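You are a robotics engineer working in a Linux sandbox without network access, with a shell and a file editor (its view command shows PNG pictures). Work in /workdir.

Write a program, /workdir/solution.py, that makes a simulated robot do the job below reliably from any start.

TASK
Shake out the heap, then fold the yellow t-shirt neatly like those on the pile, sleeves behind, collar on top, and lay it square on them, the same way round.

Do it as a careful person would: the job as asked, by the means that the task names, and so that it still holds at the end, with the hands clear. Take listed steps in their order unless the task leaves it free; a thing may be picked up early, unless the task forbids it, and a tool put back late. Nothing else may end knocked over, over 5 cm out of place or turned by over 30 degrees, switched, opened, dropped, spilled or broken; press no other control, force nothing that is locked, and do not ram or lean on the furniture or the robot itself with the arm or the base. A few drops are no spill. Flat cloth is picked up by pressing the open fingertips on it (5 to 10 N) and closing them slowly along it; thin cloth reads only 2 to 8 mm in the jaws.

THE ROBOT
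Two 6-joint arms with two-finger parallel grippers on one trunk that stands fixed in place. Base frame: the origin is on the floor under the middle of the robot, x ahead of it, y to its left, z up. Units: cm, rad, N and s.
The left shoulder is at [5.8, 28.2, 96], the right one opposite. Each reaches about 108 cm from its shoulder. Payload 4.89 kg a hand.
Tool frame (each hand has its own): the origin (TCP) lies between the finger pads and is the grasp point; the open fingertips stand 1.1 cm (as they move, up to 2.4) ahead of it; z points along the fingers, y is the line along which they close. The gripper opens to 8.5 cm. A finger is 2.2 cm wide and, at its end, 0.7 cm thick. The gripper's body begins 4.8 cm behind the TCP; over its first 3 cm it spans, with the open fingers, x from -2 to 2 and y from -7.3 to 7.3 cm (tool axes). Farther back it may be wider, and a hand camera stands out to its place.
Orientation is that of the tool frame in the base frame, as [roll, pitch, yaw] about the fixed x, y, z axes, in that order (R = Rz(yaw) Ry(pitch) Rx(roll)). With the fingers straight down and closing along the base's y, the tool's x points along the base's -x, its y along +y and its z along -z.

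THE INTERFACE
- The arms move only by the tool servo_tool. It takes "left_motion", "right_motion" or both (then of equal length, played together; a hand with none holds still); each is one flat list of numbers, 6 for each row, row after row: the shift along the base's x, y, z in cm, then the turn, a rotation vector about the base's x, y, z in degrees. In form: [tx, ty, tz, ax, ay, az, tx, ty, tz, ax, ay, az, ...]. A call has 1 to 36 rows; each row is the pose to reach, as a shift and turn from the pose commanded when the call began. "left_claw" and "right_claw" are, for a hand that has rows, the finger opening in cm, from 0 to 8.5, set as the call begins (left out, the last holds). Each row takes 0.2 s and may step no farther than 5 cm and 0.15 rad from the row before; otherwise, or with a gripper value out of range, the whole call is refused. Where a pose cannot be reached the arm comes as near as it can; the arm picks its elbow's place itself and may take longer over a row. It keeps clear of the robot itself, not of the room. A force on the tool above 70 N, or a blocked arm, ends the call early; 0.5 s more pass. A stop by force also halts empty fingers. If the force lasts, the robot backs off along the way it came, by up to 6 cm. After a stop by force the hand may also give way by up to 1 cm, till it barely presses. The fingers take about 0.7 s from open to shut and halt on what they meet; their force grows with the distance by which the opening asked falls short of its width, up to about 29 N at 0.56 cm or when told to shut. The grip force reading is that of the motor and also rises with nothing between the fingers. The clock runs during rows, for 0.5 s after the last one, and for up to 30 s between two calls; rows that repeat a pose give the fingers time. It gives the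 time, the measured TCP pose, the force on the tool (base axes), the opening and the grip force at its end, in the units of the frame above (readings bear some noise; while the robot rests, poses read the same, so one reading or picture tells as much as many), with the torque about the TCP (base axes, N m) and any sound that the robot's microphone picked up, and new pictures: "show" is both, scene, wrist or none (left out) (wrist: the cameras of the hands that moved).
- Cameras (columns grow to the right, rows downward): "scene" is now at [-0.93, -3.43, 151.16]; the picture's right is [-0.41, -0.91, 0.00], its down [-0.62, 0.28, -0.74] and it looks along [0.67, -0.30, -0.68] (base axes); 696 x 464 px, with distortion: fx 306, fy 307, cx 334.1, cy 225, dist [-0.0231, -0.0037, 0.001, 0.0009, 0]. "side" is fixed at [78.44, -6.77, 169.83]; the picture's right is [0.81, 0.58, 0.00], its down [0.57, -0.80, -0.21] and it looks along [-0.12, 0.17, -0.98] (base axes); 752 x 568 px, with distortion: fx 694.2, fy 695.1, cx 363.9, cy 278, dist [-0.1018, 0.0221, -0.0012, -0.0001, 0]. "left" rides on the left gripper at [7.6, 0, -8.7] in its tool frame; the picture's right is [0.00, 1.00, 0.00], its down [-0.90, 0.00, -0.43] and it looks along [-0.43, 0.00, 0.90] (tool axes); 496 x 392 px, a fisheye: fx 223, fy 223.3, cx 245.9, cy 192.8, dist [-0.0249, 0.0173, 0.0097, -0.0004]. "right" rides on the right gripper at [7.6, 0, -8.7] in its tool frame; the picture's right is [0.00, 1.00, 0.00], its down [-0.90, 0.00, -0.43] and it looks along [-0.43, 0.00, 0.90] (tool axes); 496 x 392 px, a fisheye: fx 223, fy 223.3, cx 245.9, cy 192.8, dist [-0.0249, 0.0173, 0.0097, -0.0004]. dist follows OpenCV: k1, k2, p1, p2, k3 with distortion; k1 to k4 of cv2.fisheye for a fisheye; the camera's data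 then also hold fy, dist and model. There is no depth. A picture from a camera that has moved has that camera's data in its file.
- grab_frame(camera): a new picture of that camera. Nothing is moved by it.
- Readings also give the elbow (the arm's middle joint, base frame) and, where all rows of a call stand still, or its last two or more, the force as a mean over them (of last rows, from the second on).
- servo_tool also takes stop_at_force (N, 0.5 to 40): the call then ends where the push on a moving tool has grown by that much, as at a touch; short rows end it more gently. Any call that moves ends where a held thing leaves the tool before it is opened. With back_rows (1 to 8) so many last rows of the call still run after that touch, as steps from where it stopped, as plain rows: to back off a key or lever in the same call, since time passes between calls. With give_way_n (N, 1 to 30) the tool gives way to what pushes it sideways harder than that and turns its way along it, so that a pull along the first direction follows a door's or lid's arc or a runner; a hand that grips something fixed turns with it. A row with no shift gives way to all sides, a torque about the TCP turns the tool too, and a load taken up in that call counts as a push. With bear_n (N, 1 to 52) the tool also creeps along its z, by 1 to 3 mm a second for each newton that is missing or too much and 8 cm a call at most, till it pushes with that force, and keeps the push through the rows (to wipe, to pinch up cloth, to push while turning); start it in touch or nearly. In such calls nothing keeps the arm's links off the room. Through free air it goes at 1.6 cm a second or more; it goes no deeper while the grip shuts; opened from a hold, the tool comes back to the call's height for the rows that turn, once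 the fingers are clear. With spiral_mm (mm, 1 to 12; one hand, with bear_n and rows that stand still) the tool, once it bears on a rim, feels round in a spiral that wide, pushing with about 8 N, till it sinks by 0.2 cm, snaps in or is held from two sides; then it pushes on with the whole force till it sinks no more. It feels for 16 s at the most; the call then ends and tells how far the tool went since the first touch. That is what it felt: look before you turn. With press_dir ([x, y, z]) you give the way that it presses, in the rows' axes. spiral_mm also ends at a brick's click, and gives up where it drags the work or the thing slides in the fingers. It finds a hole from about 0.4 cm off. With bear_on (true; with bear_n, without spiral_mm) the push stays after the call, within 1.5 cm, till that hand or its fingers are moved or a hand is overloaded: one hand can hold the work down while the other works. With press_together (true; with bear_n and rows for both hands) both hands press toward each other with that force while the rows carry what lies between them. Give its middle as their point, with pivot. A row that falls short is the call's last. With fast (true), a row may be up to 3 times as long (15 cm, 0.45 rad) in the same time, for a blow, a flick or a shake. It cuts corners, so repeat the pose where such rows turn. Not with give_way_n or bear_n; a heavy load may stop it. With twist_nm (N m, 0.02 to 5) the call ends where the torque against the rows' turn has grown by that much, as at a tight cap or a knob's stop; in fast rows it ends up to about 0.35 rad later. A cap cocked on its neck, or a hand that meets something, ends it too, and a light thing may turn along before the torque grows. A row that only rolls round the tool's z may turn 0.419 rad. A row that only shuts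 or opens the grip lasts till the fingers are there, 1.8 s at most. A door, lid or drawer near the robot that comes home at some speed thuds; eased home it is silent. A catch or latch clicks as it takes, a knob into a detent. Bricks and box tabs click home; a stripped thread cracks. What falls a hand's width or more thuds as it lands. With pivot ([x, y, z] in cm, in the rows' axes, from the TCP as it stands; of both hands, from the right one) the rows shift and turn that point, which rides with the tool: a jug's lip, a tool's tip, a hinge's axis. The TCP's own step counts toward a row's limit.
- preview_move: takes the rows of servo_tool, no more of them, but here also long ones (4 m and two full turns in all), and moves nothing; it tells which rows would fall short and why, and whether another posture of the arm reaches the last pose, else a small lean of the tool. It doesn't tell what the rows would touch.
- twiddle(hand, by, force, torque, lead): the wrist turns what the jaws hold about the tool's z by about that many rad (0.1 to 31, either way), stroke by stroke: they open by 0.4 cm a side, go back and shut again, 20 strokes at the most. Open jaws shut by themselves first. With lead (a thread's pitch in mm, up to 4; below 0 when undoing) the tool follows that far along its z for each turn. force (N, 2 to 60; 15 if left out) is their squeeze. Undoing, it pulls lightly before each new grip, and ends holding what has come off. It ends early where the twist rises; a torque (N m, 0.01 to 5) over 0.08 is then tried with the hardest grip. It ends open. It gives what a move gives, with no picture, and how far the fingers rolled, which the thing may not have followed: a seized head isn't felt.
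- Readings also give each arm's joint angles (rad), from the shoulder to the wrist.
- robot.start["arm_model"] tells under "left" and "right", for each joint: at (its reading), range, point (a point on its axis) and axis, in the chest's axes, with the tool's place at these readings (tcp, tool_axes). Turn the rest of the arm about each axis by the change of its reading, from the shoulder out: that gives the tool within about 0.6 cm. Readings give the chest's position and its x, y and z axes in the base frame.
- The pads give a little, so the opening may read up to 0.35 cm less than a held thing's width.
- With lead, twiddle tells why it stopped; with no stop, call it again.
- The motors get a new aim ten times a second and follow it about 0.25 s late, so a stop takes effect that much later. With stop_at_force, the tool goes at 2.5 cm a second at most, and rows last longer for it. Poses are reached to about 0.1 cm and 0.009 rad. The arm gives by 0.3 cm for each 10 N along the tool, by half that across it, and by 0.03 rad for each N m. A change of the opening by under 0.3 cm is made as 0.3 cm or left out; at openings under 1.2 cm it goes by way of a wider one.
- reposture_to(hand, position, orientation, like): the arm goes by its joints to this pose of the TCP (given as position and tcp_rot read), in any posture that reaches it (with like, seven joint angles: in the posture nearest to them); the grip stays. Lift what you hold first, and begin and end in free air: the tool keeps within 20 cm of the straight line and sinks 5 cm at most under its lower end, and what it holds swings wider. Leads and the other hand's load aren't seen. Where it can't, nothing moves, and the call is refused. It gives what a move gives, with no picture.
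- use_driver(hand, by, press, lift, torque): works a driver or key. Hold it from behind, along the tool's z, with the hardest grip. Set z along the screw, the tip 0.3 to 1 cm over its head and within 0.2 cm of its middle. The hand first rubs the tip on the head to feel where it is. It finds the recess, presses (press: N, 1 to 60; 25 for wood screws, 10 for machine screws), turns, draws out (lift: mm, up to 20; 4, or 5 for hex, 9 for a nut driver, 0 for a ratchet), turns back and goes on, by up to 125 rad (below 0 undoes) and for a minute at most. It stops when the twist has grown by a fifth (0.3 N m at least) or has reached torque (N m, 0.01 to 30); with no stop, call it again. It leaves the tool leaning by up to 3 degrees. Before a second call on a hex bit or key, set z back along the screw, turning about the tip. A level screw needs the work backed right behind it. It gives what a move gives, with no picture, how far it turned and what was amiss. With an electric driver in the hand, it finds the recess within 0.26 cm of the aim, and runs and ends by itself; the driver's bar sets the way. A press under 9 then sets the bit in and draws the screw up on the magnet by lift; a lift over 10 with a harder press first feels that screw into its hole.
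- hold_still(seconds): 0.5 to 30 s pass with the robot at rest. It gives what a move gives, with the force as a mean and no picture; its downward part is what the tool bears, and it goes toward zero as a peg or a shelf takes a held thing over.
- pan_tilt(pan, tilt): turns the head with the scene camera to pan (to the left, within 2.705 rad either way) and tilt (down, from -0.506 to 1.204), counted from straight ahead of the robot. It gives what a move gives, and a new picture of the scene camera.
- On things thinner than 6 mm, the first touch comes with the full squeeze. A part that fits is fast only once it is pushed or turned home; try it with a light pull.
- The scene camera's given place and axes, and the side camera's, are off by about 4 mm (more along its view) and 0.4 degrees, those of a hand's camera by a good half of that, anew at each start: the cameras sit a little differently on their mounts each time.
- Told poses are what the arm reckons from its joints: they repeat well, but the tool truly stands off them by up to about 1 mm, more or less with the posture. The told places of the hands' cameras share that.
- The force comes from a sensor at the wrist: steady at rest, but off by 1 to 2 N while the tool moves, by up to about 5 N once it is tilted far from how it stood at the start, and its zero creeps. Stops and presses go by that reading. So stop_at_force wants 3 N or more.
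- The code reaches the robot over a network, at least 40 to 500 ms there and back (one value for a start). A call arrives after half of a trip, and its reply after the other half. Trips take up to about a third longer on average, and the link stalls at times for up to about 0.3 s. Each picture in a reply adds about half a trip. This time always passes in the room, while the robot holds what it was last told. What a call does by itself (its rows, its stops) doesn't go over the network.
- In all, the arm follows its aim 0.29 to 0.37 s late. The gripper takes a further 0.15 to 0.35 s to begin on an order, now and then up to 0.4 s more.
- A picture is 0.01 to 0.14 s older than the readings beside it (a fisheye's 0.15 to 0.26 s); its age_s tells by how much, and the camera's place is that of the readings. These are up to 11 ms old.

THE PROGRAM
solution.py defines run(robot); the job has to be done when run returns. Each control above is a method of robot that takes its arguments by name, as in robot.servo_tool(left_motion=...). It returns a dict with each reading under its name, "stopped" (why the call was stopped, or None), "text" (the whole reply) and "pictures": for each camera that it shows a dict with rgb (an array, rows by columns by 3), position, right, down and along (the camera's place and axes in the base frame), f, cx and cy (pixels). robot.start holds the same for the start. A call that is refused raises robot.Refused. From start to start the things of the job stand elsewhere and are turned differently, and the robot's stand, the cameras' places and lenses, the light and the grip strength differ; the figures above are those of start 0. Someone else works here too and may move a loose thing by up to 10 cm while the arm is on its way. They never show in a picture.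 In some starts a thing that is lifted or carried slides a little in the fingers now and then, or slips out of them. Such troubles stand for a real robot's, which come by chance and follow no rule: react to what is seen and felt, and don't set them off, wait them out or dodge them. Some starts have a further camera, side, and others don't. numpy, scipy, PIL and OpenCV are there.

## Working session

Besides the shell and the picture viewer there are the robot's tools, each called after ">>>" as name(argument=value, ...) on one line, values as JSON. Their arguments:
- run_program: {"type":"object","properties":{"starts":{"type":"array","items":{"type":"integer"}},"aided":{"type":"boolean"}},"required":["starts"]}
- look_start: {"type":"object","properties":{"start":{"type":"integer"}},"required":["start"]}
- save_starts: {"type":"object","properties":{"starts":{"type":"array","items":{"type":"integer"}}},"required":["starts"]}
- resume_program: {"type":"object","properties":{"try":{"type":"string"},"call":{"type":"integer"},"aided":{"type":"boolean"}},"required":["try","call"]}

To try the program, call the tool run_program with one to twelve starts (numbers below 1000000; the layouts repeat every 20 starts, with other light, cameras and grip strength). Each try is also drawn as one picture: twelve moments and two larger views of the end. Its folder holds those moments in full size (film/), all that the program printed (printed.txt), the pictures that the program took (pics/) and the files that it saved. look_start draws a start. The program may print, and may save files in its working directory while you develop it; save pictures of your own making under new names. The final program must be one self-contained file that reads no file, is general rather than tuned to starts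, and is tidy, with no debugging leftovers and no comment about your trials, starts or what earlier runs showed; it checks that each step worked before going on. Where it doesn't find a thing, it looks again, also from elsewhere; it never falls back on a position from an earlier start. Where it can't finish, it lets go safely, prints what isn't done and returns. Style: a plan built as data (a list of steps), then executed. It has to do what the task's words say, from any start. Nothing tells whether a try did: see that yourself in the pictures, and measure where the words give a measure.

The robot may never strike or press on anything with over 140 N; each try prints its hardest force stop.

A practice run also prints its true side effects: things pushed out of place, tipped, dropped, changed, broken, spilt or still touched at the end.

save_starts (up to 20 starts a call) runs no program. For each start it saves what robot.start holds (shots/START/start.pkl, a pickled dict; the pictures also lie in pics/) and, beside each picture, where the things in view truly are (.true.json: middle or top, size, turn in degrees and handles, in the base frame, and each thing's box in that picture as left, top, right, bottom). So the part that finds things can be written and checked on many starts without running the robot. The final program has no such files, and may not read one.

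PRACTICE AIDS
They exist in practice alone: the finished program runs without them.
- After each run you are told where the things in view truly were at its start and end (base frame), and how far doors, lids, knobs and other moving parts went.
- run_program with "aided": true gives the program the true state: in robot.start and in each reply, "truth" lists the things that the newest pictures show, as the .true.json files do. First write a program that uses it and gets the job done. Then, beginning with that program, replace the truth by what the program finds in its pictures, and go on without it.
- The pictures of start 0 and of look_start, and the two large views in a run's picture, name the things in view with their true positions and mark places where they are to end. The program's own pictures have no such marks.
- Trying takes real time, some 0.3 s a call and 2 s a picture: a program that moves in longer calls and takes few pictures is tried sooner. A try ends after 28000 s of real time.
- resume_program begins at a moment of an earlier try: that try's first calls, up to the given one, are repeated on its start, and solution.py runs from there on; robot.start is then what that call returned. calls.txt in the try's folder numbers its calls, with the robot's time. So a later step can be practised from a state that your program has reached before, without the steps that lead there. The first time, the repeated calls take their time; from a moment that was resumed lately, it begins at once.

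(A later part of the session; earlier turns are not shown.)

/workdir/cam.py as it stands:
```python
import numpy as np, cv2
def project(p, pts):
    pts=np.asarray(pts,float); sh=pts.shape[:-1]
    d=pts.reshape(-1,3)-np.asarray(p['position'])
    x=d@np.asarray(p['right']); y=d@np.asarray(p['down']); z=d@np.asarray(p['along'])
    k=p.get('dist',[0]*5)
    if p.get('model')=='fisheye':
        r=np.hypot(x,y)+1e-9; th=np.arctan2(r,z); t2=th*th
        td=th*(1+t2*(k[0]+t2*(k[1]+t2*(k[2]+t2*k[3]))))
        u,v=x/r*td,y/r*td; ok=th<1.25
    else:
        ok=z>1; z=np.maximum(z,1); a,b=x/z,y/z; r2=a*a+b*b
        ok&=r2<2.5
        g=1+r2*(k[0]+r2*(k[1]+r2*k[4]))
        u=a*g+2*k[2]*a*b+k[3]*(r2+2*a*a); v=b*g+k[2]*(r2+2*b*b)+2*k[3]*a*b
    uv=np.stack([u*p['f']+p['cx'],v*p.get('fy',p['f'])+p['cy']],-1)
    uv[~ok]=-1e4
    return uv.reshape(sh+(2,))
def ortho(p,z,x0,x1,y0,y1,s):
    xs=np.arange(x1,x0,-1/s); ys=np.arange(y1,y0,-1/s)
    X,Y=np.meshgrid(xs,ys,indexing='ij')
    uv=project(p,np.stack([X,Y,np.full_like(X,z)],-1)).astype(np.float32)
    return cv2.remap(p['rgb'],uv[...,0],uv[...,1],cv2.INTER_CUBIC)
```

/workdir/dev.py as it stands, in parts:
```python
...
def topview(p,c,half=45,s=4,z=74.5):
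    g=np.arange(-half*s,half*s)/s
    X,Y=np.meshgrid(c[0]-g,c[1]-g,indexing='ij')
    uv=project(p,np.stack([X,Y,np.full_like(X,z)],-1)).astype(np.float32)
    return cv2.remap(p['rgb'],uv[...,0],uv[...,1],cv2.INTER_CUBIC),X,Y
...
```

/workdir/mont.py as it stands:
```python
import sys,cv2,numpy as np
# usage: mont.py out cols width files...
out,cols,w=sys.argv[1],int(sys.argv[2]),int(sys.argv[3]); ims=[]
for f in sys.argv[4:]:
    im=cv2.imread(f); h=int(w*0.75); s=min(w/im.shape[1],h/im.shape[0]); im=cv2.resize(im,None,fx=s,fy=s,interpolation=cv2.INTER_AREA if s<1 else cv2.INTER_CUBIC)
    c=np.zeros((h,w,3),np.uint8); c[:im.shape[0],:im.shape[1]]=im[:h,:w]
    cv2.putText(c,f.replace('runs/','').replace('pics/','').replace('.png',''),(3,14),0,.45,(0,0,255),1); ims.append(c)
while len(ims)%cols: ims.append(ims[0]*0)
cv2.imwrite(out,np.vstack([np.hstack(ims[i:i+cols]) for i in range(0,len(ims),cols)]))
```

View /workdir/tmp/a.png

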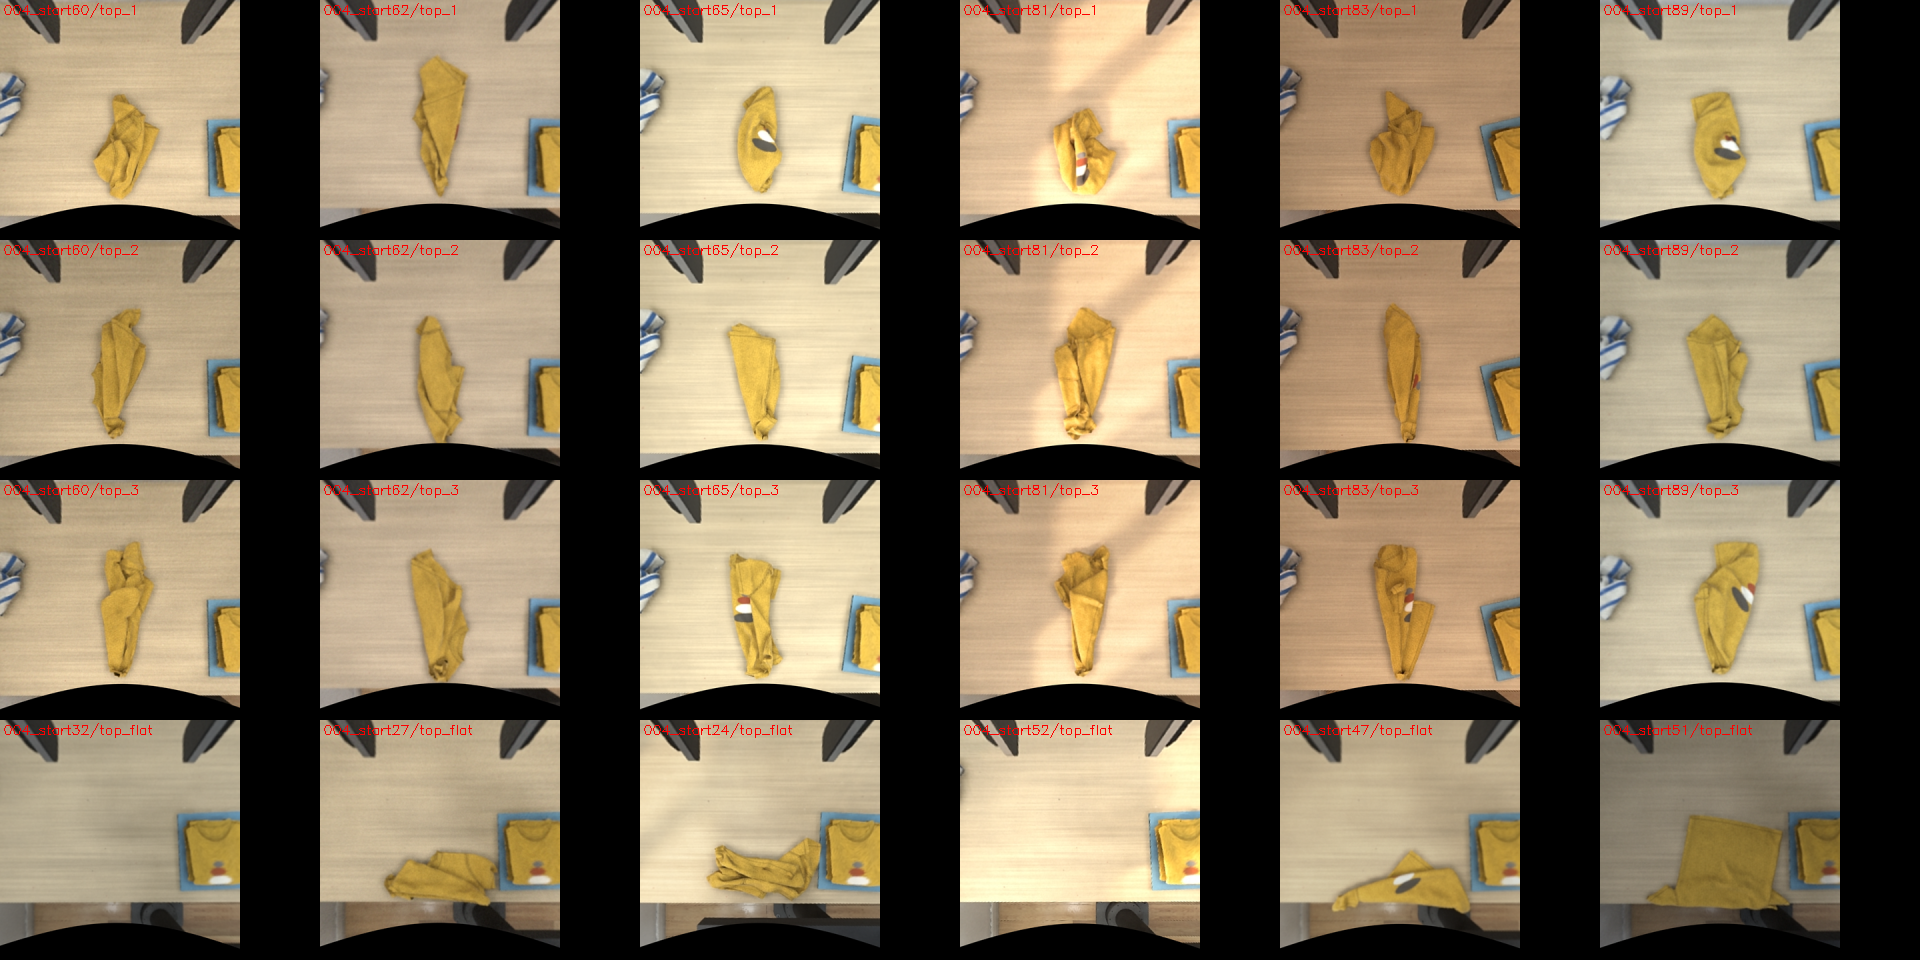

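```bash
cd /workdir/runs; python3 - <<'E'
import sys; sys.path.insert(0,'/workdir')
from dev import *
p,T,c=pickle.load(open('004_start51/top_flat.pkl','rb'))
im,X,Y=topview(p,[42,40],32,10); cv2.imwrite('../tmp/f51.png',cv2.convertScaleAbs(im[:,:,::-1],alpha=1.6))
E
python3 ../mont.py ../tmp/a.png 3 620 004_start51/pics/01{3,7,8}_scene.png 004_start52/pics/018_scene.png 004_start32/pics/018_scene.png ../tmp/f51.png; grep -A1 -E '^#(10|14|15|16|17|18|19) ' 004_start51/log.txt | cut -c1-150 | grep -v '^--'; grep -A1 -E '^#(16) ' 004_start{52,32,47,24}/log.txt | cut -c1-180 | grep -v '^--'
```

```text
#10 servo_tool wall 44/355 t 29.5 None | l [68.03, 13.99, 147.97] F[1.9, 0.6, -0.3] w0.46 | r [52.0, -15.03, 119.96] F[-1.0, -5.7, -1.9] w8.51
    own [[67.0, 7.5, 116.3], [67.9, 16.6, 99.1], [61.6, 12.4, 103.6], [69.8, 12.8, 147.9]] neck [62.9, 17.0, 128.4] open 0.14 c [66.5, 11.5, 124.4] to
#14 servo_tool wall 64/462 t 39.1 None | l [68.01, 13.97, 147.97] F[1.6, 0.9, 0.0] w0.46 | r [61.94, 12.68, 105.07] F[-0.5, -5.1, -1.9] w0.34
    own [[66.1, 9.7, 116.2], [68.3, 19.1, 99.4], [62.8, 14.6, 103.8], [69.8, 12.8, 147.9]] neck [63.2, 17.8, 128.6] open 0.11 c [66.5, 12.3, 124.4] to
#15 servo_tool wall 78/540 t 43.2 None | l [74.83, 62.93, 129.98] F[1.1, -2.0, 0.7] w0.46 | r [74.83, 17.05, 129.99] F[-2.1, -3.6, -2.7] w0.3
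    own [[77.2, 47.7, 102.5], [80.3, 16.3, 107.6], [76.5, 18.3, 128.6], [77.0, 62.5, 129.6]] neck [74.0, 40.1, 122.2] open 0.19 c [75.7, 37.1, 124.3] 
#16 servo_tool wall 43/584 t 45.0 None | l [74.82, 62.9, 129.97] F[0.4, -1.6, 1.9] w0.46 | r [74.77, 16.99, 129.9] F[-1.8, -4.5, -2.4] w0.3
    own [[81.6, 51.0, 102.9], [84.2, 18.2, 107.2], [76.5, 18.3, 128.5], [76.9, 62.5, 129.6]] neck [75.7, 40.6, 121.2] open 0.25 c [75.9, 37.7, 123.8] 
#17 servo_tool wall 28/611 t 46.9 None | l [76.77, 62.89, 120.02] F[1.1, -1.8, 0.7] w0.46 | r [76.83, 17.0, 119.94] F[-1.5, -4.7, -2.1] w0.3
    own [[78.4, 50.1, 91.2], [80.2, 17.1, 96.2], [78.6, 18.3, 118.6], [78.9, 62.5, 119.6]] neck [75.4, 40.5, 111.2] open 0.16 c [76.8, 37.5, 113.6] to
#18 servo_tool wall 65/677 t 51.7 None | l [26.8, 62.94, 77.52] F[0.2, -0.1, 0.5] w0.42 | r [26.83, 17.02, 77.51] F[1.0, 0.2, -0.1] w0.3
    own [[60.0, 51.3, 74.2], [54.0, 16.9, 74.2], [26.4, 16.7, 75.0], [27.1, 62.8, 75.3]] neck [35.0, 40.5, 74.2] open 0.64 c [36.8, 38.3, 75.6] top 82
#19 servo_tool wall 21/698 t 53.5 None | l [26.82, 62.95, 77.53] F[0.2, -0.2, -0.1] w4.98 | r [26.84, 16.99, 77.52] F[1.2, -0.1, 0.0] w5.02
    own [[60.0, 51.3, 74.2], [54.0, 16.9, 74.2], [26.7, 17.0, 74.5], [25.8, 62.7, 76.3]] neck [35.0, 40.5, 74.2] open 0.67 c [36.5, 38.4, 74.9] top 79
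004_start52/log.txt:#16 servo_tool wall 42/623 t 37.8 None | l [79.3, 57.98, 130.04] F[-2.7, -14.0, -1.4] w0.29 | r [79.14, 12.91, 129.75] F[-0.6, 11.6, -3.4] w0.64
004_start52/log.txt-    own [[78.4, 27.6, 113.0], [71.0, 13.3, 117.3], [89.7, 16.9, 104.7], [81.7, 57.9, 126.5]] neck [83.5, 40.4, 112.7] open 0.25 c [81.9, 30.0, 122.8] top 132.2
004_start32/log.txt:#16 servo_tool wall 45/553 t 38.6 None | l [79.3, 46.42, 129.99] F[2.0, 1.6, -2.2] w0.29 | r [79.3, 16.44, 129.93] F[-1.5, 2.1, 0.7] w0.65
004_start32/log.txt-    own [[81.5, 45.9, 128.3], [82.8, 19.5, 127.9], [81.7, 15.5, 104.4], [79.9, 46.1, 125.4]] neck [80.8, 39.5, 108.5] open 0.15 c [82.0, 31.1, 123.0] top 133.9
004_start47/log.txt:#16 servo_tool wall 45/620 t 47.3 None | l [74.24, 60.48, 130.08] F[-1.2, -4.3, -1.0] w0.24 | r [74.19, 14.64, 130.0] F[-1.3, 1.3, 1.6] w0.59
004_start47/log.txt-    own [[73.0, 33.4, 108.7], [73.7, 16.0, 125.1], [76.1, 16.1, 128.0], [74.5, 60.5, 127.7]] neck [75.9, 39.7, 121.1] open 0.21 c [76.8, 35.0, 127.1] top 132.6
004_start24/log.txt:#16 servo_tool wall 46/529 t 39.4 None | l [69.68, 48.43, 130.0] F[-2.2, -6.0, 3.8] w0.28 | r [69.48, 18.81, 129.87] F[0.7, 7.5, -2.3] w0.72
004_start24/log.txt-    own [[72.5, 47.9, 128.7], [70.8, 20.0, 129.0], [76.7, 12.9, 104.3], [73.9, 45.9, 128.0]] neck [69.7, 19.0, 129.5] open 0.18 c [71.6, 30.3, 123.4] top 133.2
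```

View /workdir/tmp/a.png

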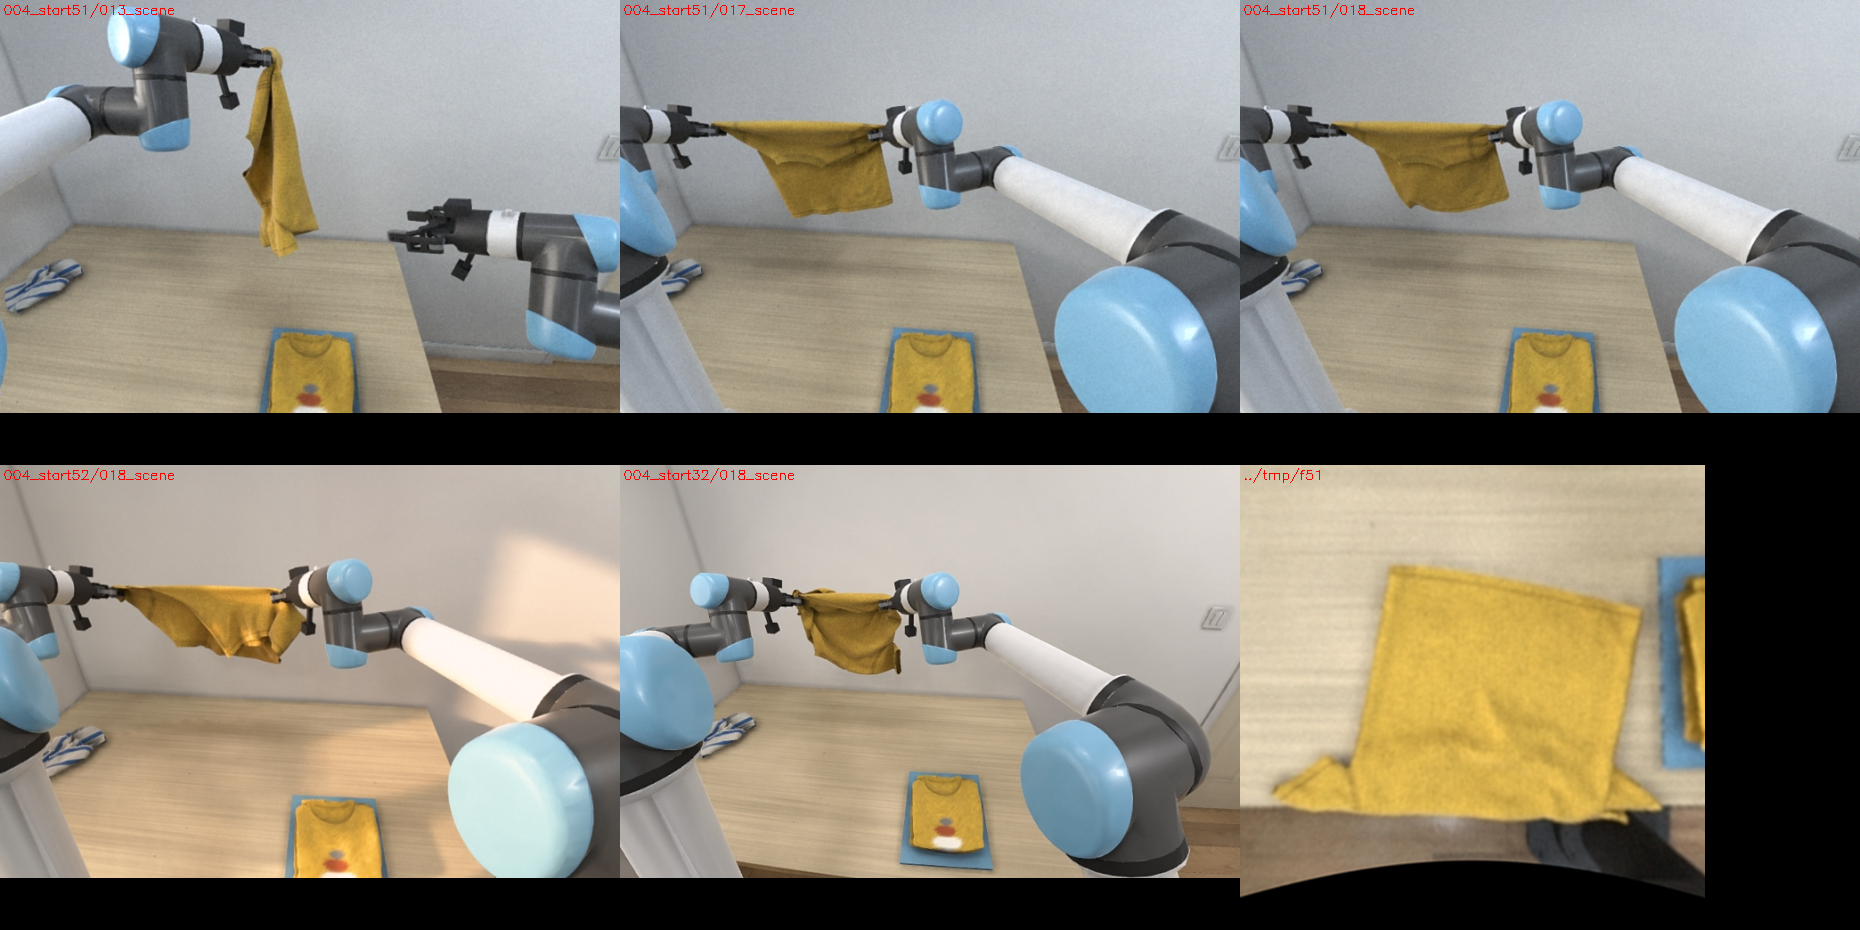

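```bash
cd /workdir; cat > tab.py <<'E'
import pickle,cv2,numpy as np,json
from cam import *
out={}
for s in range(20):
    d=pickle.load(open(f'shots/{s}/start.pkl','rb'))
    T=[t for t in json.load(open(f'shots/{s}/pics/000_side.true.json'))['things'] if t['name']=='shirt board'][0]
    px,py=T['centre'][:2]
    im=cv2.GaussianBlur(ortho(d['pictures']['scene'],74,0,130,-60,150,2).astype(np.float32),(0,0),1)
    L=np.log(im+8); f=np.dstack([L[...,0]-L[...,1],L[...,1]-L[...,2],L[...,1]*.3])
    gx=np.linalg.norm(f[2:]-f[:-2],axis=2); gy=np.linalg.norm(f[:,2:]-f[:,:-2],axis=2)
    r=lambda x:int((130-x)*2); c=lambda y:int((150-y)*2)
    a=np.median(gy[r(px+45):r(px-15),c(py-18):c(py-50)],0); ye=py-18-(np.argmax(a)+1)/2
    a=np.median(gx[r(px+70):r(px+45),c(py+10):c(ye+2)],1); xb=px+70-(np.argmax(a)+1)/2
    out[s]=dict(px=px,py=py,yaw=T['yaw']+90,xb=xb,ye=ye)
    print(s,out[s],'front',round(xb-80,1),'behind',round(xb-px-15,1))
json.dump(out,open('layouts.json','w'))
E
python3 tab.py
```

```text
0 {'px': 49.0, 'py': 13.5, 'yaw': 1.0, 'xb': np.float64(108.0), 'ye': np.float64(-25.0)} front 28.0 behind 44.0
1 {'px': 48.8, 'py': 10.8, 'yaw': 3.0, 'xb': np.float64(108.8), 'ye': np.float64(-24.7)} front 28.8 behind 45.0
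2 {'px': 40.9, 'py': 12.5, 'yaw': -2.0, 'xb': np.float64(103.4), 'ye': np.float64(-20.0)} front 23.4 behind 47.5
3 {'px': 47.4, 'py': 12.4, 'yaw': 13.0, 'xb': np.float64(109.4), 'ye': np.float64(-25.1)} front 29.4 behind 47.0
4 {'px': 41.7, 'py': -0.4, 'yaw': -2.0, 'xb': np.float64(102.7), 'ye': np.float64(-31.9)} front 22.7 behind 46.0
5 {'px': 43.4, 'py': 18.5, 'yaw': -8.0, 'xb': np.float64(101.4), 'ye': np.float64(-20.0)} front 21.4 behind 43.0
6 {'px': 52.0, 'py': 5.3, 'yaw': -5.0, 'xb': np.float64(113.0), 'ye': np.float64(-24.7)} front 33.0 behind 46.0
7 {'px': 46.3, 'py': -0.4, 'yaw': 2.0, 'xb': np.float64(108.8), 'ye': np.float64(-30.4)} front 28.8 behind 47.5
8 {'px': 44.6, 'py': 20.8, 'yaw': -7.0, 'xb': np.float64(108.6), 'ye': np.float64(-10.2)} front 28.6 behind 49.0
9 {'px': 45.6, 'py': 20.6, 'yaw': 9.0, 'xb': np.float64(102.6), 'ye': np.float64(-19.9)} front 22.6 behind 42.0
10 {'px': 49.4, 'py': 23.9, 'yaw': 0.0, 'xb': np.float64(108.4), 'ye': np.float64(-9.100000000000001)} front 28.4 behind 44.0
11 {'px': 46.8, 'py': 1.9, 'yaw': 1.0, 'xb': np.float64(108.8), 'ye': np.float64(-29.1)} front 28.8 behind 47.0
12 {'px': 51.3, 'py': -2.6, 'yaw': 2.0, 'xb': np.float64(113.8), 'ye': np.float64(-40.1)} front 33.8 behind 47.5
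13 {'px': 43.1, 'py': 60.7, 'yaw': -14.0, 'xb': np.float64(102.6), 'ye': np.float64(19.700000000000003)} front 22.6 behind 44.5
14 {'px': 46.8, 'py': 19.9, 'yaw': -3.0, 'xb': np.float64(101.8), 'ye': np.float64(-18.6)} front 21.8 behind 40.0
15 {'px': 42.1, 'py': 23.6, 'yaw': -10.0, 'xb': np.float64(101.6), 'ye': np.float64(-14.899999999999999)} front 21.6 behind 44.5
16 {'px': 49.2, 'py': 25.0, 'yaw': 2.0, 'xb': np.float64(110.2), 'ye': np.float64(-14.0)} front 30.2 behind 46.0
17 {'px': 39.9, 'py': 11.8, 'yaw': -1.0, 'xb': np.float64(102.4), 'ye': np.float64(-20.2)} front 22.4 behind 47.5
18 {'px': 46.9, 'py': 35.9, 'yaw': -3.0, 'xb': np.float64(107.4), 'ye': np.float64(-5.600000000000001)} front 27.4 behind 45.5
19 {'px': 41.8, 'py': 8.1, 'yaw': -15.0, 'xb': np.float64(102.3), 'ye': np.float64(-29.9)} front 22.3 behind 45.5
```

```bash
cd /workdir; cat > plc.py <<'E'
import numpy as np,json
L=json.load(open('layouts.json'))
def reach(z,tmax):
    a=np.radians(np.arange(0,tmax+1,5)); zz=z+24.2*np.cos(a)-10*np.sin(a)-96
    return np.max(np.sqrt(np.maximum(81**2-zz**2,0))+10*np.cos(a)+24.2*np.sin(a))
print([ (z,t,round(reach(z,t),1)) for z,t in [(77,0),(77,20),(77,35),(77,45),(79,60),(100,90),(120,90),(135,90)]])
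half=np.array([(0,0),(17.5,0),(17.5,22),(22,23),(26,32),(17.5,41),(6.5,46),(0,45)])
def dense(P):
    P=np.vstack([P,P[:1]]); return np.vstack([np.linspace(a,b,int(np.linalg.norm(b-a)/4)+2) for a,b in zip(P[:-1],P[1:])])
full=dense(np.vstack([half,half[::-1]*[-1,1]]))
tri=dense(np.array([(-26,0),(26,0),(20,20),(8,27),(-8,27),(-20,20)]))
for name,poly,w,ln in [('full',full,16,44),('tri',tri,25,27)]:
  print(name)
  for s,l in L.items():
    best={}
    X,Y=np.meshgrid(np.arange(25,105,2.),np.arange(-30,110,2.)); C=np.c_[X.ravel(),Y.ravel()]
    for th in range(0,360,10):
        a=np.radians(th); v=np.array([np.cos(a),np.sin(a)]); u=np.array([v[1],-v[0]])
        P=C[:,None]+poly[None,:,:1]*u+poly[None,:,1:]*v
        ya=np.radians(l['yaw']); d=P-[l['px'],l['py']]
        dx=abs(d@[np.cos(ya),np.sin(ya)])-14.5; dy=abs(d@[-np.sin(ya),np.cos(ya)])-12
        m=np.minimum.reduce([np.maximum(dx,dy),P[...,0]-(l['xb']-81),l['xb']-2-P[...,0],P[...,1]-l['ye'],l['ye']+113-P[...,1]]).min(1)
        for sg in (1,-1):
            R=C+sg*w*u; Lh=C-sg*w*u
            r=np.minimum.reduce([reach(77,35)-np.linalg.norm(R-[6,-42],axis=1),reach(76+ln,90)-np.linalg.norm(R+v*ln-[6,-42],axis=1),reach(77,35)-np.linalg.norm(Lh-[6,42],axis=1),reach(76+ln,90)-np.linalg.norm(Lh+v*ln-[6,42],axis=1),R[:,0]-33,Lh[:,0]-33])
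            if (-sg*u)@[np.sin(.35),np.cos(.35)]<0.0: continue
            sc=np.minimum(m,r); i=np.argmax(sc)
            if sg not in best or sc[i]>best[sg][0]: best[sg]=(round(sc[i],1),th,*C[i])
    print(s,{k:tuple(float(x) for x in v) for k,v in best.items()})
E
python3 plc.py
```

```text
[(77, 0, np.float64(90.8)), (77, 20, np.float64(98.7)), (77, 35, np.float64(102.9)), (77, 45, np.float64(104.7)), (79, 60, np.float64(105.8)), (100, 90, np.float64(107.1)), (120, 90, np.float64(104.5)), (135, 90, np.float64(99.8))]
full
0 {1: (2.7, 330.0, 59.0, 52.0), -1: (4.9, 150.0, 77.0, 44.0)}
1 {1: (3.8, 330.0, 45.0, 66.0), -1: (5.9, 150.0, 81.0, 42.0)}
2 {1: (4.5, 330.0, 49.0, 62.0), -1: (7.3, 150.0, 79.0, 42.0)}
3 {1: (3.9, 330.0, 55.0, 56.0), -1: (5.4, 150.0, 79.0, 44.0)}
4 {1: (7.2, 330.0, 49.0, 58.0), -1: (9.7, 160.0, 77.0, 36.0)}
5 {1: (2.4, 330.0, 49.0, 64.0), -1: (5.1, 150.0, 77.0, 46.0)}
6 {1: (6.0, 330.0, 47.0, 62.0), -1: (7.1, 150.0, 85.0, 36.0)}
7 {1: (7.2, 330.0, 49.0, 58.0), -1: (10.1, 150.0, 83.0, 34.0)}
8 {1: (2.9, 320.0, 61.0, 58.0), -1: (4.0, 150.0, 79.0, 46.0)}
9 {1: (2.2, 330.0, 53.0, 60.0), -1: (3.3, 160.0, 71.0, 52.0)}
10 {1: (0.7, 320.0, 63.0, 60.0), -1: (1.6, 160.0, 75.0, 52.0)}
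11 {1: (6.0, 330.0, 47.0, 60.0), -1: (8.7, 150.0, 83.0, 36.0)}
12 {1: (4.9, 340.0, 49.0, 48.0), -1: (7.6, 150.0, 91.0, 26.0)}
13 {1: (-2.2, 330.0, 57.0, 56.0), -1: (1.8, 160.0, 69.0, 52.0)}
14 {1: (0.5, 330.0, 55.0, 56.0), -1: (4.0, 160.0, 71.0, 52.0)}
15 {1: (2.3, 330.0, 53.0, 60.0), -1: (3.7, 150.0, 75.0, 48.0)}
16 {1: (0.5, 320.0, 65.0, 60.0), -1: (1.4, 170.0, 77.0, 22.0)}
17 {1: (5.2, 330.0, 49.0, 60.0), -1: (7.6, 150.0, 75.0, 44.0)}
18 {1: (-0.2, 270.0, 79.0, 42.0), -1: (1.2, 160.0, 73.0, 30.0)}
19 {1: (6.0, 330.0, 47.0, 60.0), -1: (8.5, 150.0, 83.0, 36.0)}
tri
0 {1: (8.0, 310.0, 61.0, 62.0), -1: (7.8, 130.0, 63.0, 50.0)}
1 {1: (8.5, 310.0, 61.0, 60.0), -1: (8.7, 130.0, 65.0, 48.0)}
2 {1: (10.5, 330.0, 63.0, 60.0), -1: (9.8, 140.0, 65.0, 54.0)}
3 {1: (7.4, 0.0, 73.0, 12.0), -1: (7.7, 130.0, 65.0, 50.0)}
4 {1: (11.0, 320.0, 61.0, 50.0), -1: (11.9, 130.0, 67.0, 40.0)}
5 {1: (8.1, 330.0, 63.0, 62.0), -1: (7.2, 160.0, 69.0, 60.0)}
6 {1: (11.6, 320.0, 63.0, 56.0), -1: (11.4, 140.0, 77.0, 48.0)}
7 {1: (11.3, 310.0, 65.0, 52.0), -1: (12.4, 130.0, 69.0, 42.0)}
8 {1: (8.3, 340.0, 51.0, 66.0), -1: (7.4, 150.0, 65.0, 62.0)}
9 {1: (5.6, 10.0, 67.0, 18.0), -1: (6.1, 140.0, 57.0, 58.0)}
10 {1: (7.4, 340.0, 49.0, 70.0), -1: (5.6, 150.0, 61.0, 64.0)}
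11 {1: (11.2, 310.0, 65.0, 54.0), -1: (11.7, 130.0, 69.0, 44.0)}
12 {1: (10.6, 290.0, 69.0, 50.0), -1: (11.9, 110.0, 71.0, 30.0)}
13 {1: (6.8, 340.0, 65.0, 54.0), -1: (3.5, 160.0, 87.0, 48.0)}
14 {1: (6.7, 320.0, 59.0, 66.0), -1: (6.2, 160.0, 67.0, 62.0)}
15 {1: (7.5, 330.0, 53.0, 68.0), -1: (6.8, 150.0, 63.0, 64.0)}
16 {1: (6.8, 350.0, 73.0, 20.0), -1: (5.4, 180.0, 97.0, 18.0)}
17 {1: (10.2, 330.0, 61.0, 60.0), -1: (10.4, 140.0, 63.0, 54.0)}
18 {1: (6.6, 350.0, 69.0, 28.0), -1: (5.9, 170.0, 95.0, 26.0)}
19 {1: (9.2, 320.0, 59.0, 54.0), -1: (10.1, 160.0, 81.0, 46.0)}
```

```bash
mkdir -p /workdir/src; cd /workdir/src; cat > a_head.py <<'E'
"""Shakes out a t-shirt, folds it and lays it on the pile of folded ones.

Lengths are in cm and angles in degrees, in the base frame. A hand's pose is
[x, y, z, yaw, lean]: the fingers point down and lean by `lean` toward the
heading `yaw`; they close across that heading.
"""
import itertools

import cv2
import numpy as np
from scipy import ndimage, optimize
from scipy.spatial.transform import Rotation

HANDS = ("left", "right")


class Setback(Exception):
    """A step did not work; another look may find a way on."""


def heading(degrees):
    angle = np.radians(degrees)
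    return np.stack([np.cos(angle), np.sin(angle)], -1)


def bearing(vector):
    vector = np.asarray(vector)
    return np.degrees(np.arctan2(vector[..., 1], vector[..., 0]))


def wrap(degrees, period=360.0):
    return (degrees + period / 2) % period - period / 2


def length(vector):
    return np.linalg.norm(vector, axis=-1)


def unit(vector):
    return vector / (length(vector)[..., None] + 1e-9)


def across(vector):
    """The vector turned a quarter to the left."""
    return np.stack([-vector[..., 1], vector[..., 0]], -1)

E
cat > b_arm.py <<'E'

# ---------------------------------------------------------------- the arms

UPPER_ARM, FOREARM, WRIST_LINK, HAND_LENGTH = 42.5, 39.2, 10.0, 24.2
SHOULDER_OFFSET, WRIST_OFFSET = 13.8, 13.3
LEANS = np.arange(0.0, 86.0, 2.5)


def tool_axes(poses):
    yaw, lean = np.radians(poses[..., 3]), np.radians(poses[..., 4])
    cy, sy, cl, sl = np.cos(yaw), np.sin(yaw), np.cos(lean), np.sin(lean)
    return (np.stack([-cy * cl, -sy * cl, -sl], -1), np.stack([-sy, cy, 0 * cy], -1),
            np.stack([cy * sl, sy * sl, -cl], -1))


def tip_depth(lean, opening=0.0):
    """How far the fingertips stand below the tool's origin."""
    ahead = 2.4 - 1.3 * (opening / 8.5) ** 2
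    return ahead * np.cos(np.radians(lean)) + 1.1 * np.sin(np.radians(lean))


class Arm:
    """Where an arm's links are for a pose of its hand, with the elbow up."""

    def __init__(self, start, hand):
        self.side = 1.0 if hand == "left" else -1.0
        self.base = np.add(start["arm_model"][hand]["point"][0], start["chest position"])

    def azimuth(self, point):
        return bearing(np.asarray(point)[..., :2] - self.base[:2])

    def wrist(self, poses):
        """The wrist's two joints, the arm's plane, and the reach that is left."""
        x, _, z = tool_axes(poses)
        outer = poses[..., :3] - HAND_LENGTH * z
        radius = np.maximum(length((outer - self.base)[..., :2]), WRIST_OFFSET + 1)
        turn = self.azimuth(outer) + self.side * np.degrees(np.arcsin(WRIST_OFFSET / radius))
        normal = np.concatenate([across(heading(turn)), 0 * turn[..., None]], -1)
        link = np.cross(z, normal)
        bend = length(link)
        link = unit(link)
        inner = outer - WRIST_LINK * link
        span = length(inner + self.side * WRIST_OFFSET * normal - self.base)
        spare = np.minimum.reduce([
            UPPER_ARM + FOREARM - 0.8 - span, span - 24, radius - 31, 40 * (bend - 0.5),
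            150 * ((x * -link).sum(-1) + 0.96)])
        return outer, inner, normal, spare

    def least_lean(self, poses, spare=1.0):
        """The poses, leaning as much more as it takes to reach them."""
        poses = np.array(poses, float)
        trials = np.repeat(poses[..., None, :], len(LEANS), -2)
        trials[..., 4] = np.maximum(LEANS, poses[..., 4:5])
        best = np.argmax(np.minimum(self.wrist(trials)[3], spare), -1)
        poses[..., 4] = np.maximum(LEANS[best], poses[..., 4])
        return poses

    def balls(self, poses):
        """Spheres that cover the arm: their centres and radii. The hand's come last."""
        x, y, z = tool_axes(poses)
        outer, inner, normal, _ = self.wrist(poses)
        inward = -self.side * normal
        hinge = inner - WRIST_OFFSET * inward
        span = np.minimum(length(hinge - self.base), UPPER_ARM + FOREARM)[..., None]
        way = unit(hinge - self.base)
        along = (span ** 2 + UPPER_ARM ** 2 - FOREARM ** 2) / (2 * span)
        rise = np.sqrt(np.maximum(UPPER_ARM ** 2 - along ** 2, 0))
        elbow = self.base + along * way + rise * np.cross(way, normal)
        shoulder, knee = self.base + SHOULDER_OFFSET * inward, elbow + SHOULDER_OFFSET * inward
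        tcp = poses[..., :3]
        parts = [(shoulder + (knee - shoulder) * k / 7, 6.8 if k in (0, 7) else 5.4) for k in range(8)]
        parts += [(self.base + 0 * tcp, 8.0), (knee + 2 * inward, 6.2), (elbow + 6 * inward, 6.2)]
        parts += [(elbow + (hinge - elbow) * k / 7, 6.2 if k == 0 else 4.6) for k in range(8)]
        parts += [(hinge - 2 * inward, 4.5), ((hinge + inner) / 2, 4.3),
                  (inner + 0.2 * (inner - outer), 4.6), ((inner + outer) / 2, 4.3)]
        parts += [(tcp - back * z, 4.6) for back in (26, 20, 15)] + [(tcp - 10 * z, 3.9)]
        parts += [(tcp - 15 * z - 4 * x, 2.6), (tcp - 9.8 * z + 8.1 * x, 2.2)]
        parts += [(tcp - 6.5 * z + side * 4.2 * y, 2.4) for side in (1, -1)]
        parts += [(tcp - 1.0 * z + side * 2.0 * y, 1.3) for side in (1, -1)]
        return np.stack([p for p, _ in parts], -2), np.array([r for _, r in parts])


class Room:
    """The table, the wall behind it, the pile and whatever else lies about."""

    def __init__(self, height, front, back, right, left):
        self.height, self.front, self.back, self.right, self.left = height, front, back, right, left
        self.pile = None
        self.clutter = np.zeros((0, 2))

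    def off_pile(self, points):
        way = heading(self.pile["yaw"])
        offset = points[..., :2] - self.pile["board"]
        out = np.abs(np.stack([offset @ way, offset @ across(way)], -1)) - self.pile["board_size"] / 2
        return length(np.maximum(out, 0)) + np.minimum(out.max(-1), 0)

    def inside(self, points):
        x, y = points[..., 0], points[..., 1]
        return np.minimum.reduce([x - self.front, self.back - x, y - self.right, self.left - y])

    def free(self, points):
        """How far points on the table are from its edges and from the things on it."""
        room = np.minimum(self.inside(points), self.off_pile(points))
        for thing in self.clutter:
            room = np.minimum(room, length(points - thing) - 3.0)
        return room

    def clearance(self, centres, radii):
        above = centres[..., 2] - self.pile["top"]
        beside = self.off_pile(centres)
        pile = np.where(beside > 0, np.hypot(beside, np.maximum(above, 0)), above)
        gaps = np.minimum.reduce([centres[..., 2] - self.height, self.back - 1 - centres[..., 0], pile])
        return (gaps - radii).min(-1)


class Body:
    """Both arms: builds paths, checks them and plays them on the robot."""

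    def __init__(self, robot):
        self.robot, self.state = robot, robot.start
        self.arms = {hand: Arm(robot.start, hand) for hand in HANDS}
        self.room = None

    def call(self, name, **arguments):
        reply = getattr(self.robot, name)(**arguments)
        if "left_position" in reply:
            self.state = reply
        return reply

    def turn(self, hand):
        return Rotation.from_euler("xyz", self.state[hand + "_tcp_rot"])

    def pose(self, hand):
        _, y, z = self.turn(hand).as_matrix().T
        place = self.state[hand + "_position"]
        yaw = bearing([y[1], -y[0]])
        lean = np.degrees(np.arctan2(z[:2] @ heading(yaw), -z[2]))
        azimuth = self.arms[hand].azimuth(place)
        return np.array([*place, azimuth + wrap(yaw - azimuth), lean])

    def poses(self, hands=HANDS):
        return {hand: self.pose(hand) for hand in hands}

    def width(self, hand):
        return self.state[hand + "_width"]

    def stance(self, hand, point, yaw, stiff=1.0, spare=1.0):
        """The pose at a point that is in reach, clear of the room and nearest to a yaw.

        `stiff` is how many degrees of lean one degree of yaw is worth."""
        arm = self.arms[hand]
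        yaws = yaw + np.arange(-120.0, 121.0, 7.5)
        trials = np.zeros((len(yaws), len(LEANS), 5))
        trials[..., :3], trials[..., 3], trials[..., 4] = point, yaws[:, None], LEANS
        trials = trials.reshape(-1, 5)
        reach = arm.wrist(trials)[3] - 1e3 * (abs(trials[:, 3] - arm.azimuth(point)) > 165)
        cost = stiff * abs(trials[:, 3] - yaw) + trials[:, 4]
        cost += 25 * np.maximum(spare - reach, 0) + 1e3 * (reach < 0)
        order = np.argsort(cost)[:40]
        if self.room is not None:
            gaps = self.room.clearance(*arm.balls(trials[order]))
            order = order[np.argsort(cost[order] + 1e3 * (gaps < 0))]
        return trials[order[0]]

    def route(self, keys, begin=None, step=4.7, swing=8.0):
        """Rows through key poses (a list for each hand), at most a step apart."""
        begin = begin or self.poses()
        hands = list(keys)
        knots = np.stack([np.array([begin[hand], *keys[hand]], float) for hand in hands], 1)
        shares = np.linspace(0, 1, 9)[1:, None, None]
        fine = np.concatenate([knots[:1]] + [a + (b - a) * shares for a, b in zip(knots, knots[1:])])
        for i, hand in enumerate(hands):
            fine[1:-1, i] = self.arms[hand].least_lean(fine[1:-1, i], 0.5)
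        change = np.diff(fine, axis=0)
        need = np.maximum(length(change[..., :3]) / step, length(change[..., 3:]) / swing).max(1)
        need = need.reshape(-1, 8) + 1e-6
        need *= (np.ceil(need.sum(1) - 0.02).clip(1) / need.sum(1))[:, None]
        clock = np.concatenate([[0], np.cumsum(need)])
        ticks = np.arange(1, round(clock[-1]) + 1)
        return {hand: np.stack([np.interp(ticks, clock, fine[:, i, k]) for k in range(5)], 1)
                for i, hand in enumerate(hands)}

    def margin(self, rows, begin=None):
        """The least room that is left along the rows: below zero they cannot be played."""
        begin = begin or self.poses()
        gaps, balls = [], []
        for hand, arm in self.arms.items():
            poses = rows[hand] if hand in rows else begin[hand][None]
            balls.append(arm.balls(poses))
            if hand in rows:
                gaps.append(arm.wrist(poses)[3].min())
                if self.room is not None:
                    gaps.append(self.room.clearance(*balls[-1]).min())
        (a, a_radii), (b, b_radii) = balls
        apart = length(a[:, :, None] - b[:, None]) - a_radii[:, None] - b_radii
        return min(*gaps, apart.min() - 1.5)

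    def play(self, rows, **options):
        count = len(next(iter(rows.values())))
        show = options.pop("show", None)
        for first in range(0, count, 36):
            motions = {}
            for hand, poses in rows.items():
                poses = poses[first:first + 36]
                turns = Rotation.from_matrix(np.stack(tool_axes(poses), -1)) * self.turn(hand).inv()
                shifts = poses[:, :3] - self.state[hand + "_position"]
                motions[hand + "_motion"] = np.hstack([shifts, turns.as_rotvec(degrees=True)]).ravel().tolist()
            if show and first + 36 >= count:
                options["show"] = show
            reply = self.call("servo_tool", **motions, **options)
            if reply["stopped"]:
                break
        return reply

    def go(self, keys, step=4.7, claw=None, rest=0, **options):
        """Moves through key poses; raises a setback where the hands don't arrive."""
        rows = self.route(keys, step=step)
        rows = {hand: np.vstack([poses] + [poses[-1]] * rest) for hand, poses in rows.items()}
        if claw is not None:
            options.update({hand + "_claw": claw for hand in keys})
        reply = self.play(rows, **options)
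        if reply["stopped"]:
            raise Setback("a move was stopped: " + reply["stopped"])
        if any(length(self.pose(hand)[:3] - rows[hand][-1, :3]) > 2.0 for hand in rows):
            raise Setback("a move fell short")
        return reply

    def stay(self, hands, rows=1, claw=None, **options):
        for hand in hands:
            options[hand + "_motion"] = [0.0] * 6 * rows
            if claw is not None:
                options[hand + "_claw"] = claw
        return self.call("servo_tool", **options)

    def parked(self, hand):
        arm = self.arms[hand]
        yaw = 25.0 if hand == "left" else -5.0
        return np.array([*(arm.base[:2] + 52 * heading(yaw)), 108.0, yaw, 0.0])

    def transit_keys(self, goals, begin=None):
        """Ways for empty hands to their goals, clear of the room and of each other."""
        begin = begin or self.poses()
        ceiling = self.room.height + 19 if self.room is not None else 0.0

        def raised(hand, pose):
            return self.arms[hand].least_lean([*pose[:2], max(pose[2], ceiling), *pose[3:]])

        def ways(hand):
            goal = goals.get(hand, begin[hand])
            here, there, aside = raised(hand, begin[hand]), raised(hand, goal), self.parked(hand)
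            middles = [[(here + there) / 2] * 2, [here, here], [there, there], [aside, aside], [aside, there]]
            return [[here, *middle, there, goal] for middle in middles]

        best = None
        choices = sorted(itertools.product(enumerate(ways("left")), enumerate(ways("right"))),
                         key=lambda pair: pair[0][0] + pair[1][0])
        for (i, left), (j, right) in choices:
            keys = {hand: way for hand, way, detour in (("left", left, i), ("right", right, j))
                    if hand in goals or detour > 2}
            moves = [k for k in range(5) if k == 4 or any(
                abs(way[k] - (way[k - 1] if k else begin[hand])).max() > 0.3 for hand, way in keys.items())]
            keys = {hand: [way[k] for k in moves] for hand, way in keys.items()}
            rows = self.route(keys, begin)
            margin = self.margin({hand: poses[min(2, len(poses) - 1):] for hand, poses in rows.items()}, begin)
            if best is None or margin > best[0]:
                best = margin, keys
            if margin >= 0:
                break
        return best

    def transit(self, goals, **options):
        margin, keys = self.transit_keys(goals)
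        if margin < -1.0:
            raise Setback("no clear way for the arms")
        return self.go(keys, **options)

E
cat > c_cam.py <<'E'

# ---------------------------------------------------------------- the cameras

def project(picture, points):
    """Pixel places of points, and whether the camera sees that way."""
    offset = np.asarray(points, float) - picture["position"]
    x, y, z = (offset @ np.asarray(picture[axis]) for axis in ("right", "down", "along"))
    k = picture.get("dist", np.zeros(5))
    if picture.get("model") == "fisheye":
        radius = np.hypot(x, y) + 1e-9
        angle = np.arctan2(radius, z)
        bent = angle * (1 + sum(k[i] * angle ** (2 * i + 2) for i in range(4)))
        u, v, seen = x / radius * bent, y / radius * bent, angle < 1.1
    else:
        a, b = x / np.maximum(z, 1), y / np.maximum(z, 1)
        r2 = a * a + b * b
        gain = 1 + r2 * (k[0] + r2 * (k[1] + r2 * k[4]))
        u = a * gain + 2 * k[2] * a * b + k[3] * (r2 + 2 * a * a)
        v = b * gain + k[2] * (r2 + 2 * b * b) + 2 * k[3] * a * b
        seen = (z > 1) & (r2 < 2.5)
    pixels = np.stack([u * picture["f"] + picture["cx"], v * picture.get("fy", picture["f"]) + picture["cy"]], -1)
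    rows, columns = picture["rgb"].shape[:2]
    return pixels, seen & ((pixels >= 1) & (pixels <= [columns - 2, rows - 2])).all(-1)


class Grid:
    """A square of a level plane, as seen from above: x runs up the rows and y to the left."""

    def __init__(self, centre, half, scale):
        self.scale, self.size = scale, int(2 * half * scale)
        self.corner = np.asarray(centre[:2], float) + half
        steps = np.arange(self.size) / scale
        self.points = self.corner - np.stack(np.meshgrid(steps, steps, indexing="ij"), -1)

    def cells(self, points):
        return (self.corner - points) * self.scale

    def at(self, image, points, order=1):
        cells = np.moveaxis(self.cells(np.asarray(points, float)), -1, 0)
        return ndimage.map_coordinates(image, cells.reshape(2, -1), order=order, mode="nearest").reshape(cells.shape[1:])

    def view(self, picture, height):
        """The picture laid on the plane at a height, and the cells that it shows."""
        pixels, seen = project(picture, np.dstack([self.points, np.full(self.points.shape[:2], height)]))
        pixels = pixels.astype(np.float32)
        return cv2.remap(picture["rgb"], pixels[..., 0], pixels[..., 1], cv2.INTER_CUBIC), seen

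    def fill(self, polygon):
        mask = np.zeros((self.size, self.size), np.uint8)
        cv2.fillPoly(mask, [np.round(self.cells(polygon)[:, ::-1] * 16).astype(np.int32)], 1, shift=4)
        return mask > 0

    def outline(self, mask):
        contours = cv2.findContours(mask.astype(np.uint8), cv2.RETR_EXTERNAL, cv2.CHAIN_APPROX_NONE)[0]
        return self.corner - max(contours, key=len)[:, 0, ::-1] / self.scale

    def depth(self, mask):
        """Distance from the mask's edge: above zero inside it, below zero outside."""
        inner, outer = (cv2.distanceTransform(m.astype(np.uint8), cv2.DIST_L2, 5) for m in (mask, ~mask))
        return np.where(mask, inner - 0.5, 0.5 - outer) / self.scale

E

```

```text
(no output)
```

```bash
cd /workdir; cat > tmp/col.py <<'E'
import pickle,cv2,numpy as np,json,sys
sys.path.insert(0,'/workdir')
exec(open('src/a_head.py').read()+open('src/b_arm.py').read()+open('src/c_cam.py').read())
L=json.load(open('layouts.json'))
d=pickle.load(open('shots/0/start.pkl','rb'))
class R: start=d
b=Body(R)
for h in HANDS:
    c,r=b.arms[h].balls(b.pose(h)); print(h,b.pose(h).round(1),c[11].round(1),d[h+'_elbow'],b.arms[h].wrist(b.pose(h))[3])
im=d['pictures']['scene']['rgb'][:,:,::-1].copy()
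for h in HANDS:
    c,r=b.arms[h].balls(b.pose(h)); px,ok=project(d['pictures']['scene'],c)
    for p,q,rr in zip(px,c,r): cv2.circle(im,tuple(int(v) for v in p),int(306*rr/((q-d['pictures']['scene']['position'])@d['pictures']['scene']['along'])),(0,0,255),1)
cv2.imwrite('tmp/a.png',im)
for s in range(20):
    d=pickle.load(open(f'shots/{s}/start.pkl','rb')); l=L[str(s)]; o=[]
    for cam in ('scene','left'):
        g=Grid([l['px'],l['py']],30,2)
        for z,off in ((78.9,[1,4]),(74,[0,21]),(74.8,[13.6,0])):
            im,seen=g.view(d['pictures'][cam],z); p=np.array([l['px'],l['py']])+off[0]*heading(l['yaw'])+off[1]*across(heading(l['yaw']))
            i,j=g.cells(p).astype(int); o.append(np.median(im[i-1:i+2,j-2:j+3].reshape(-1,3),0).astype(int).tolist())
    print(s,*o)
E
python3 tmp/col.py
```

```text
left [ 67.2  27.5 106.6   0.    0. ] [ 18.7  41.8 136.6] [18.7, 41.09, 136.59] 18.72782789084946
right [ 6.680e+01 -3.020e+01  1.008e+02  1.000e-01  0.000e+00] [ 19.  -42.3 136.5] [18.9, -41.6, 136.5] 20.0
0 [172, 143, 57] [177, 166, 135] [98, 115, 119] [224, 184, 74] [237, 222, 184] [112, 150, 172]
1 [217, 182, 83] [229, 217, 190] [124, 158, 177] [191, 157, 67] [200, 189, 165] [109, 142, 163]
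2 [209, 170, 71] [231, 212, 177] [103, 136, 151] [0, 0, 0] [203, 196, 167] [92, 131, 152]
3 [159, 125, 52] [156, 140, 115] [118, 121, 113] [178, 150, 63] [176, 168, 148] [121, 148, 166]
4 [186, 151, 62] [196, 180, 151] [101, 124, 133] [179, 168, 75] [184, 195, 178] [98, 141, 171]
5 [167, 133, 55] [155, 138, 115] [113, 122, 120] [182, 147, 58] [177, 162, 135] [97, 130, 149]
6 [180, 141, 58] [189, 165, 136] [101, 114, 126] [200, 163, 67] [215, 200, 169] [104, 139, 159]
7 [199, 160, 61] [209, 190, 148] [96, 127, 134] [198, 170, 69] [209, 203, 168] [100, 139, 161]
8 [214, 169, 71] [243, 224, 185] [137, 159, 147] [215, 169, 69] [248, 231, 195] [122, 157, 179]
9 [241, 183, 71] [248, 217, 167] [142, 164, 164] [215, 179, 70] [231, 224, 187] [116, 160, 180]
10 [210, 161, 65] [213, 182, 146] [119, 135, 139] [200, 159, 62] [208, 185, 152] [102, 134, 152]
11 [179, 142, 56] [192, 173, 140] [94, 122, 136] [178, 146, 59] [196, 183, 155] [93, 128, 150]
12 [164, 139, 58] [168, 159, 132] [112, 141, 152] [242, 200, 83] [242, 225, 192] [161, 207, 233]
13 [199, 171, 83] [135, 181, 212] [106, 144, 158] [212, 173, 70] [211, 191, 157] [118, 143, 153]
14 [245, 185, 75] [249, 211, 166] [224, 187, 146] [246, 195, 77] [251, 225, 180] [169, 169, 161]
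15 [185, 138, 53] [180, 150, 115] [144, 126, 103] [198, 153, 55] [206, 178, 137] [92, 120, 131]
16 [166, 130, 52] [172, 153, 125] [143, 119, 83] [174, 145, 58] [175, 164, 139] [106, 133, 147]
17 [181, 149, 62] [203, 187, 158] [95, 116, 129] [211, 171, 69] [237, 216, 179] [106, 137, 154]
18 [167, 142, 64] [170, 161, 141] [99, 123, 139] [199, 164, 69] [208, 193, 168] [105, 143, 169]
19 [255, 243, 106] [255, 250, 196] [159, 164, 149] [254, 224, 98] [255, 239, 189] [101, 134, 146]
```

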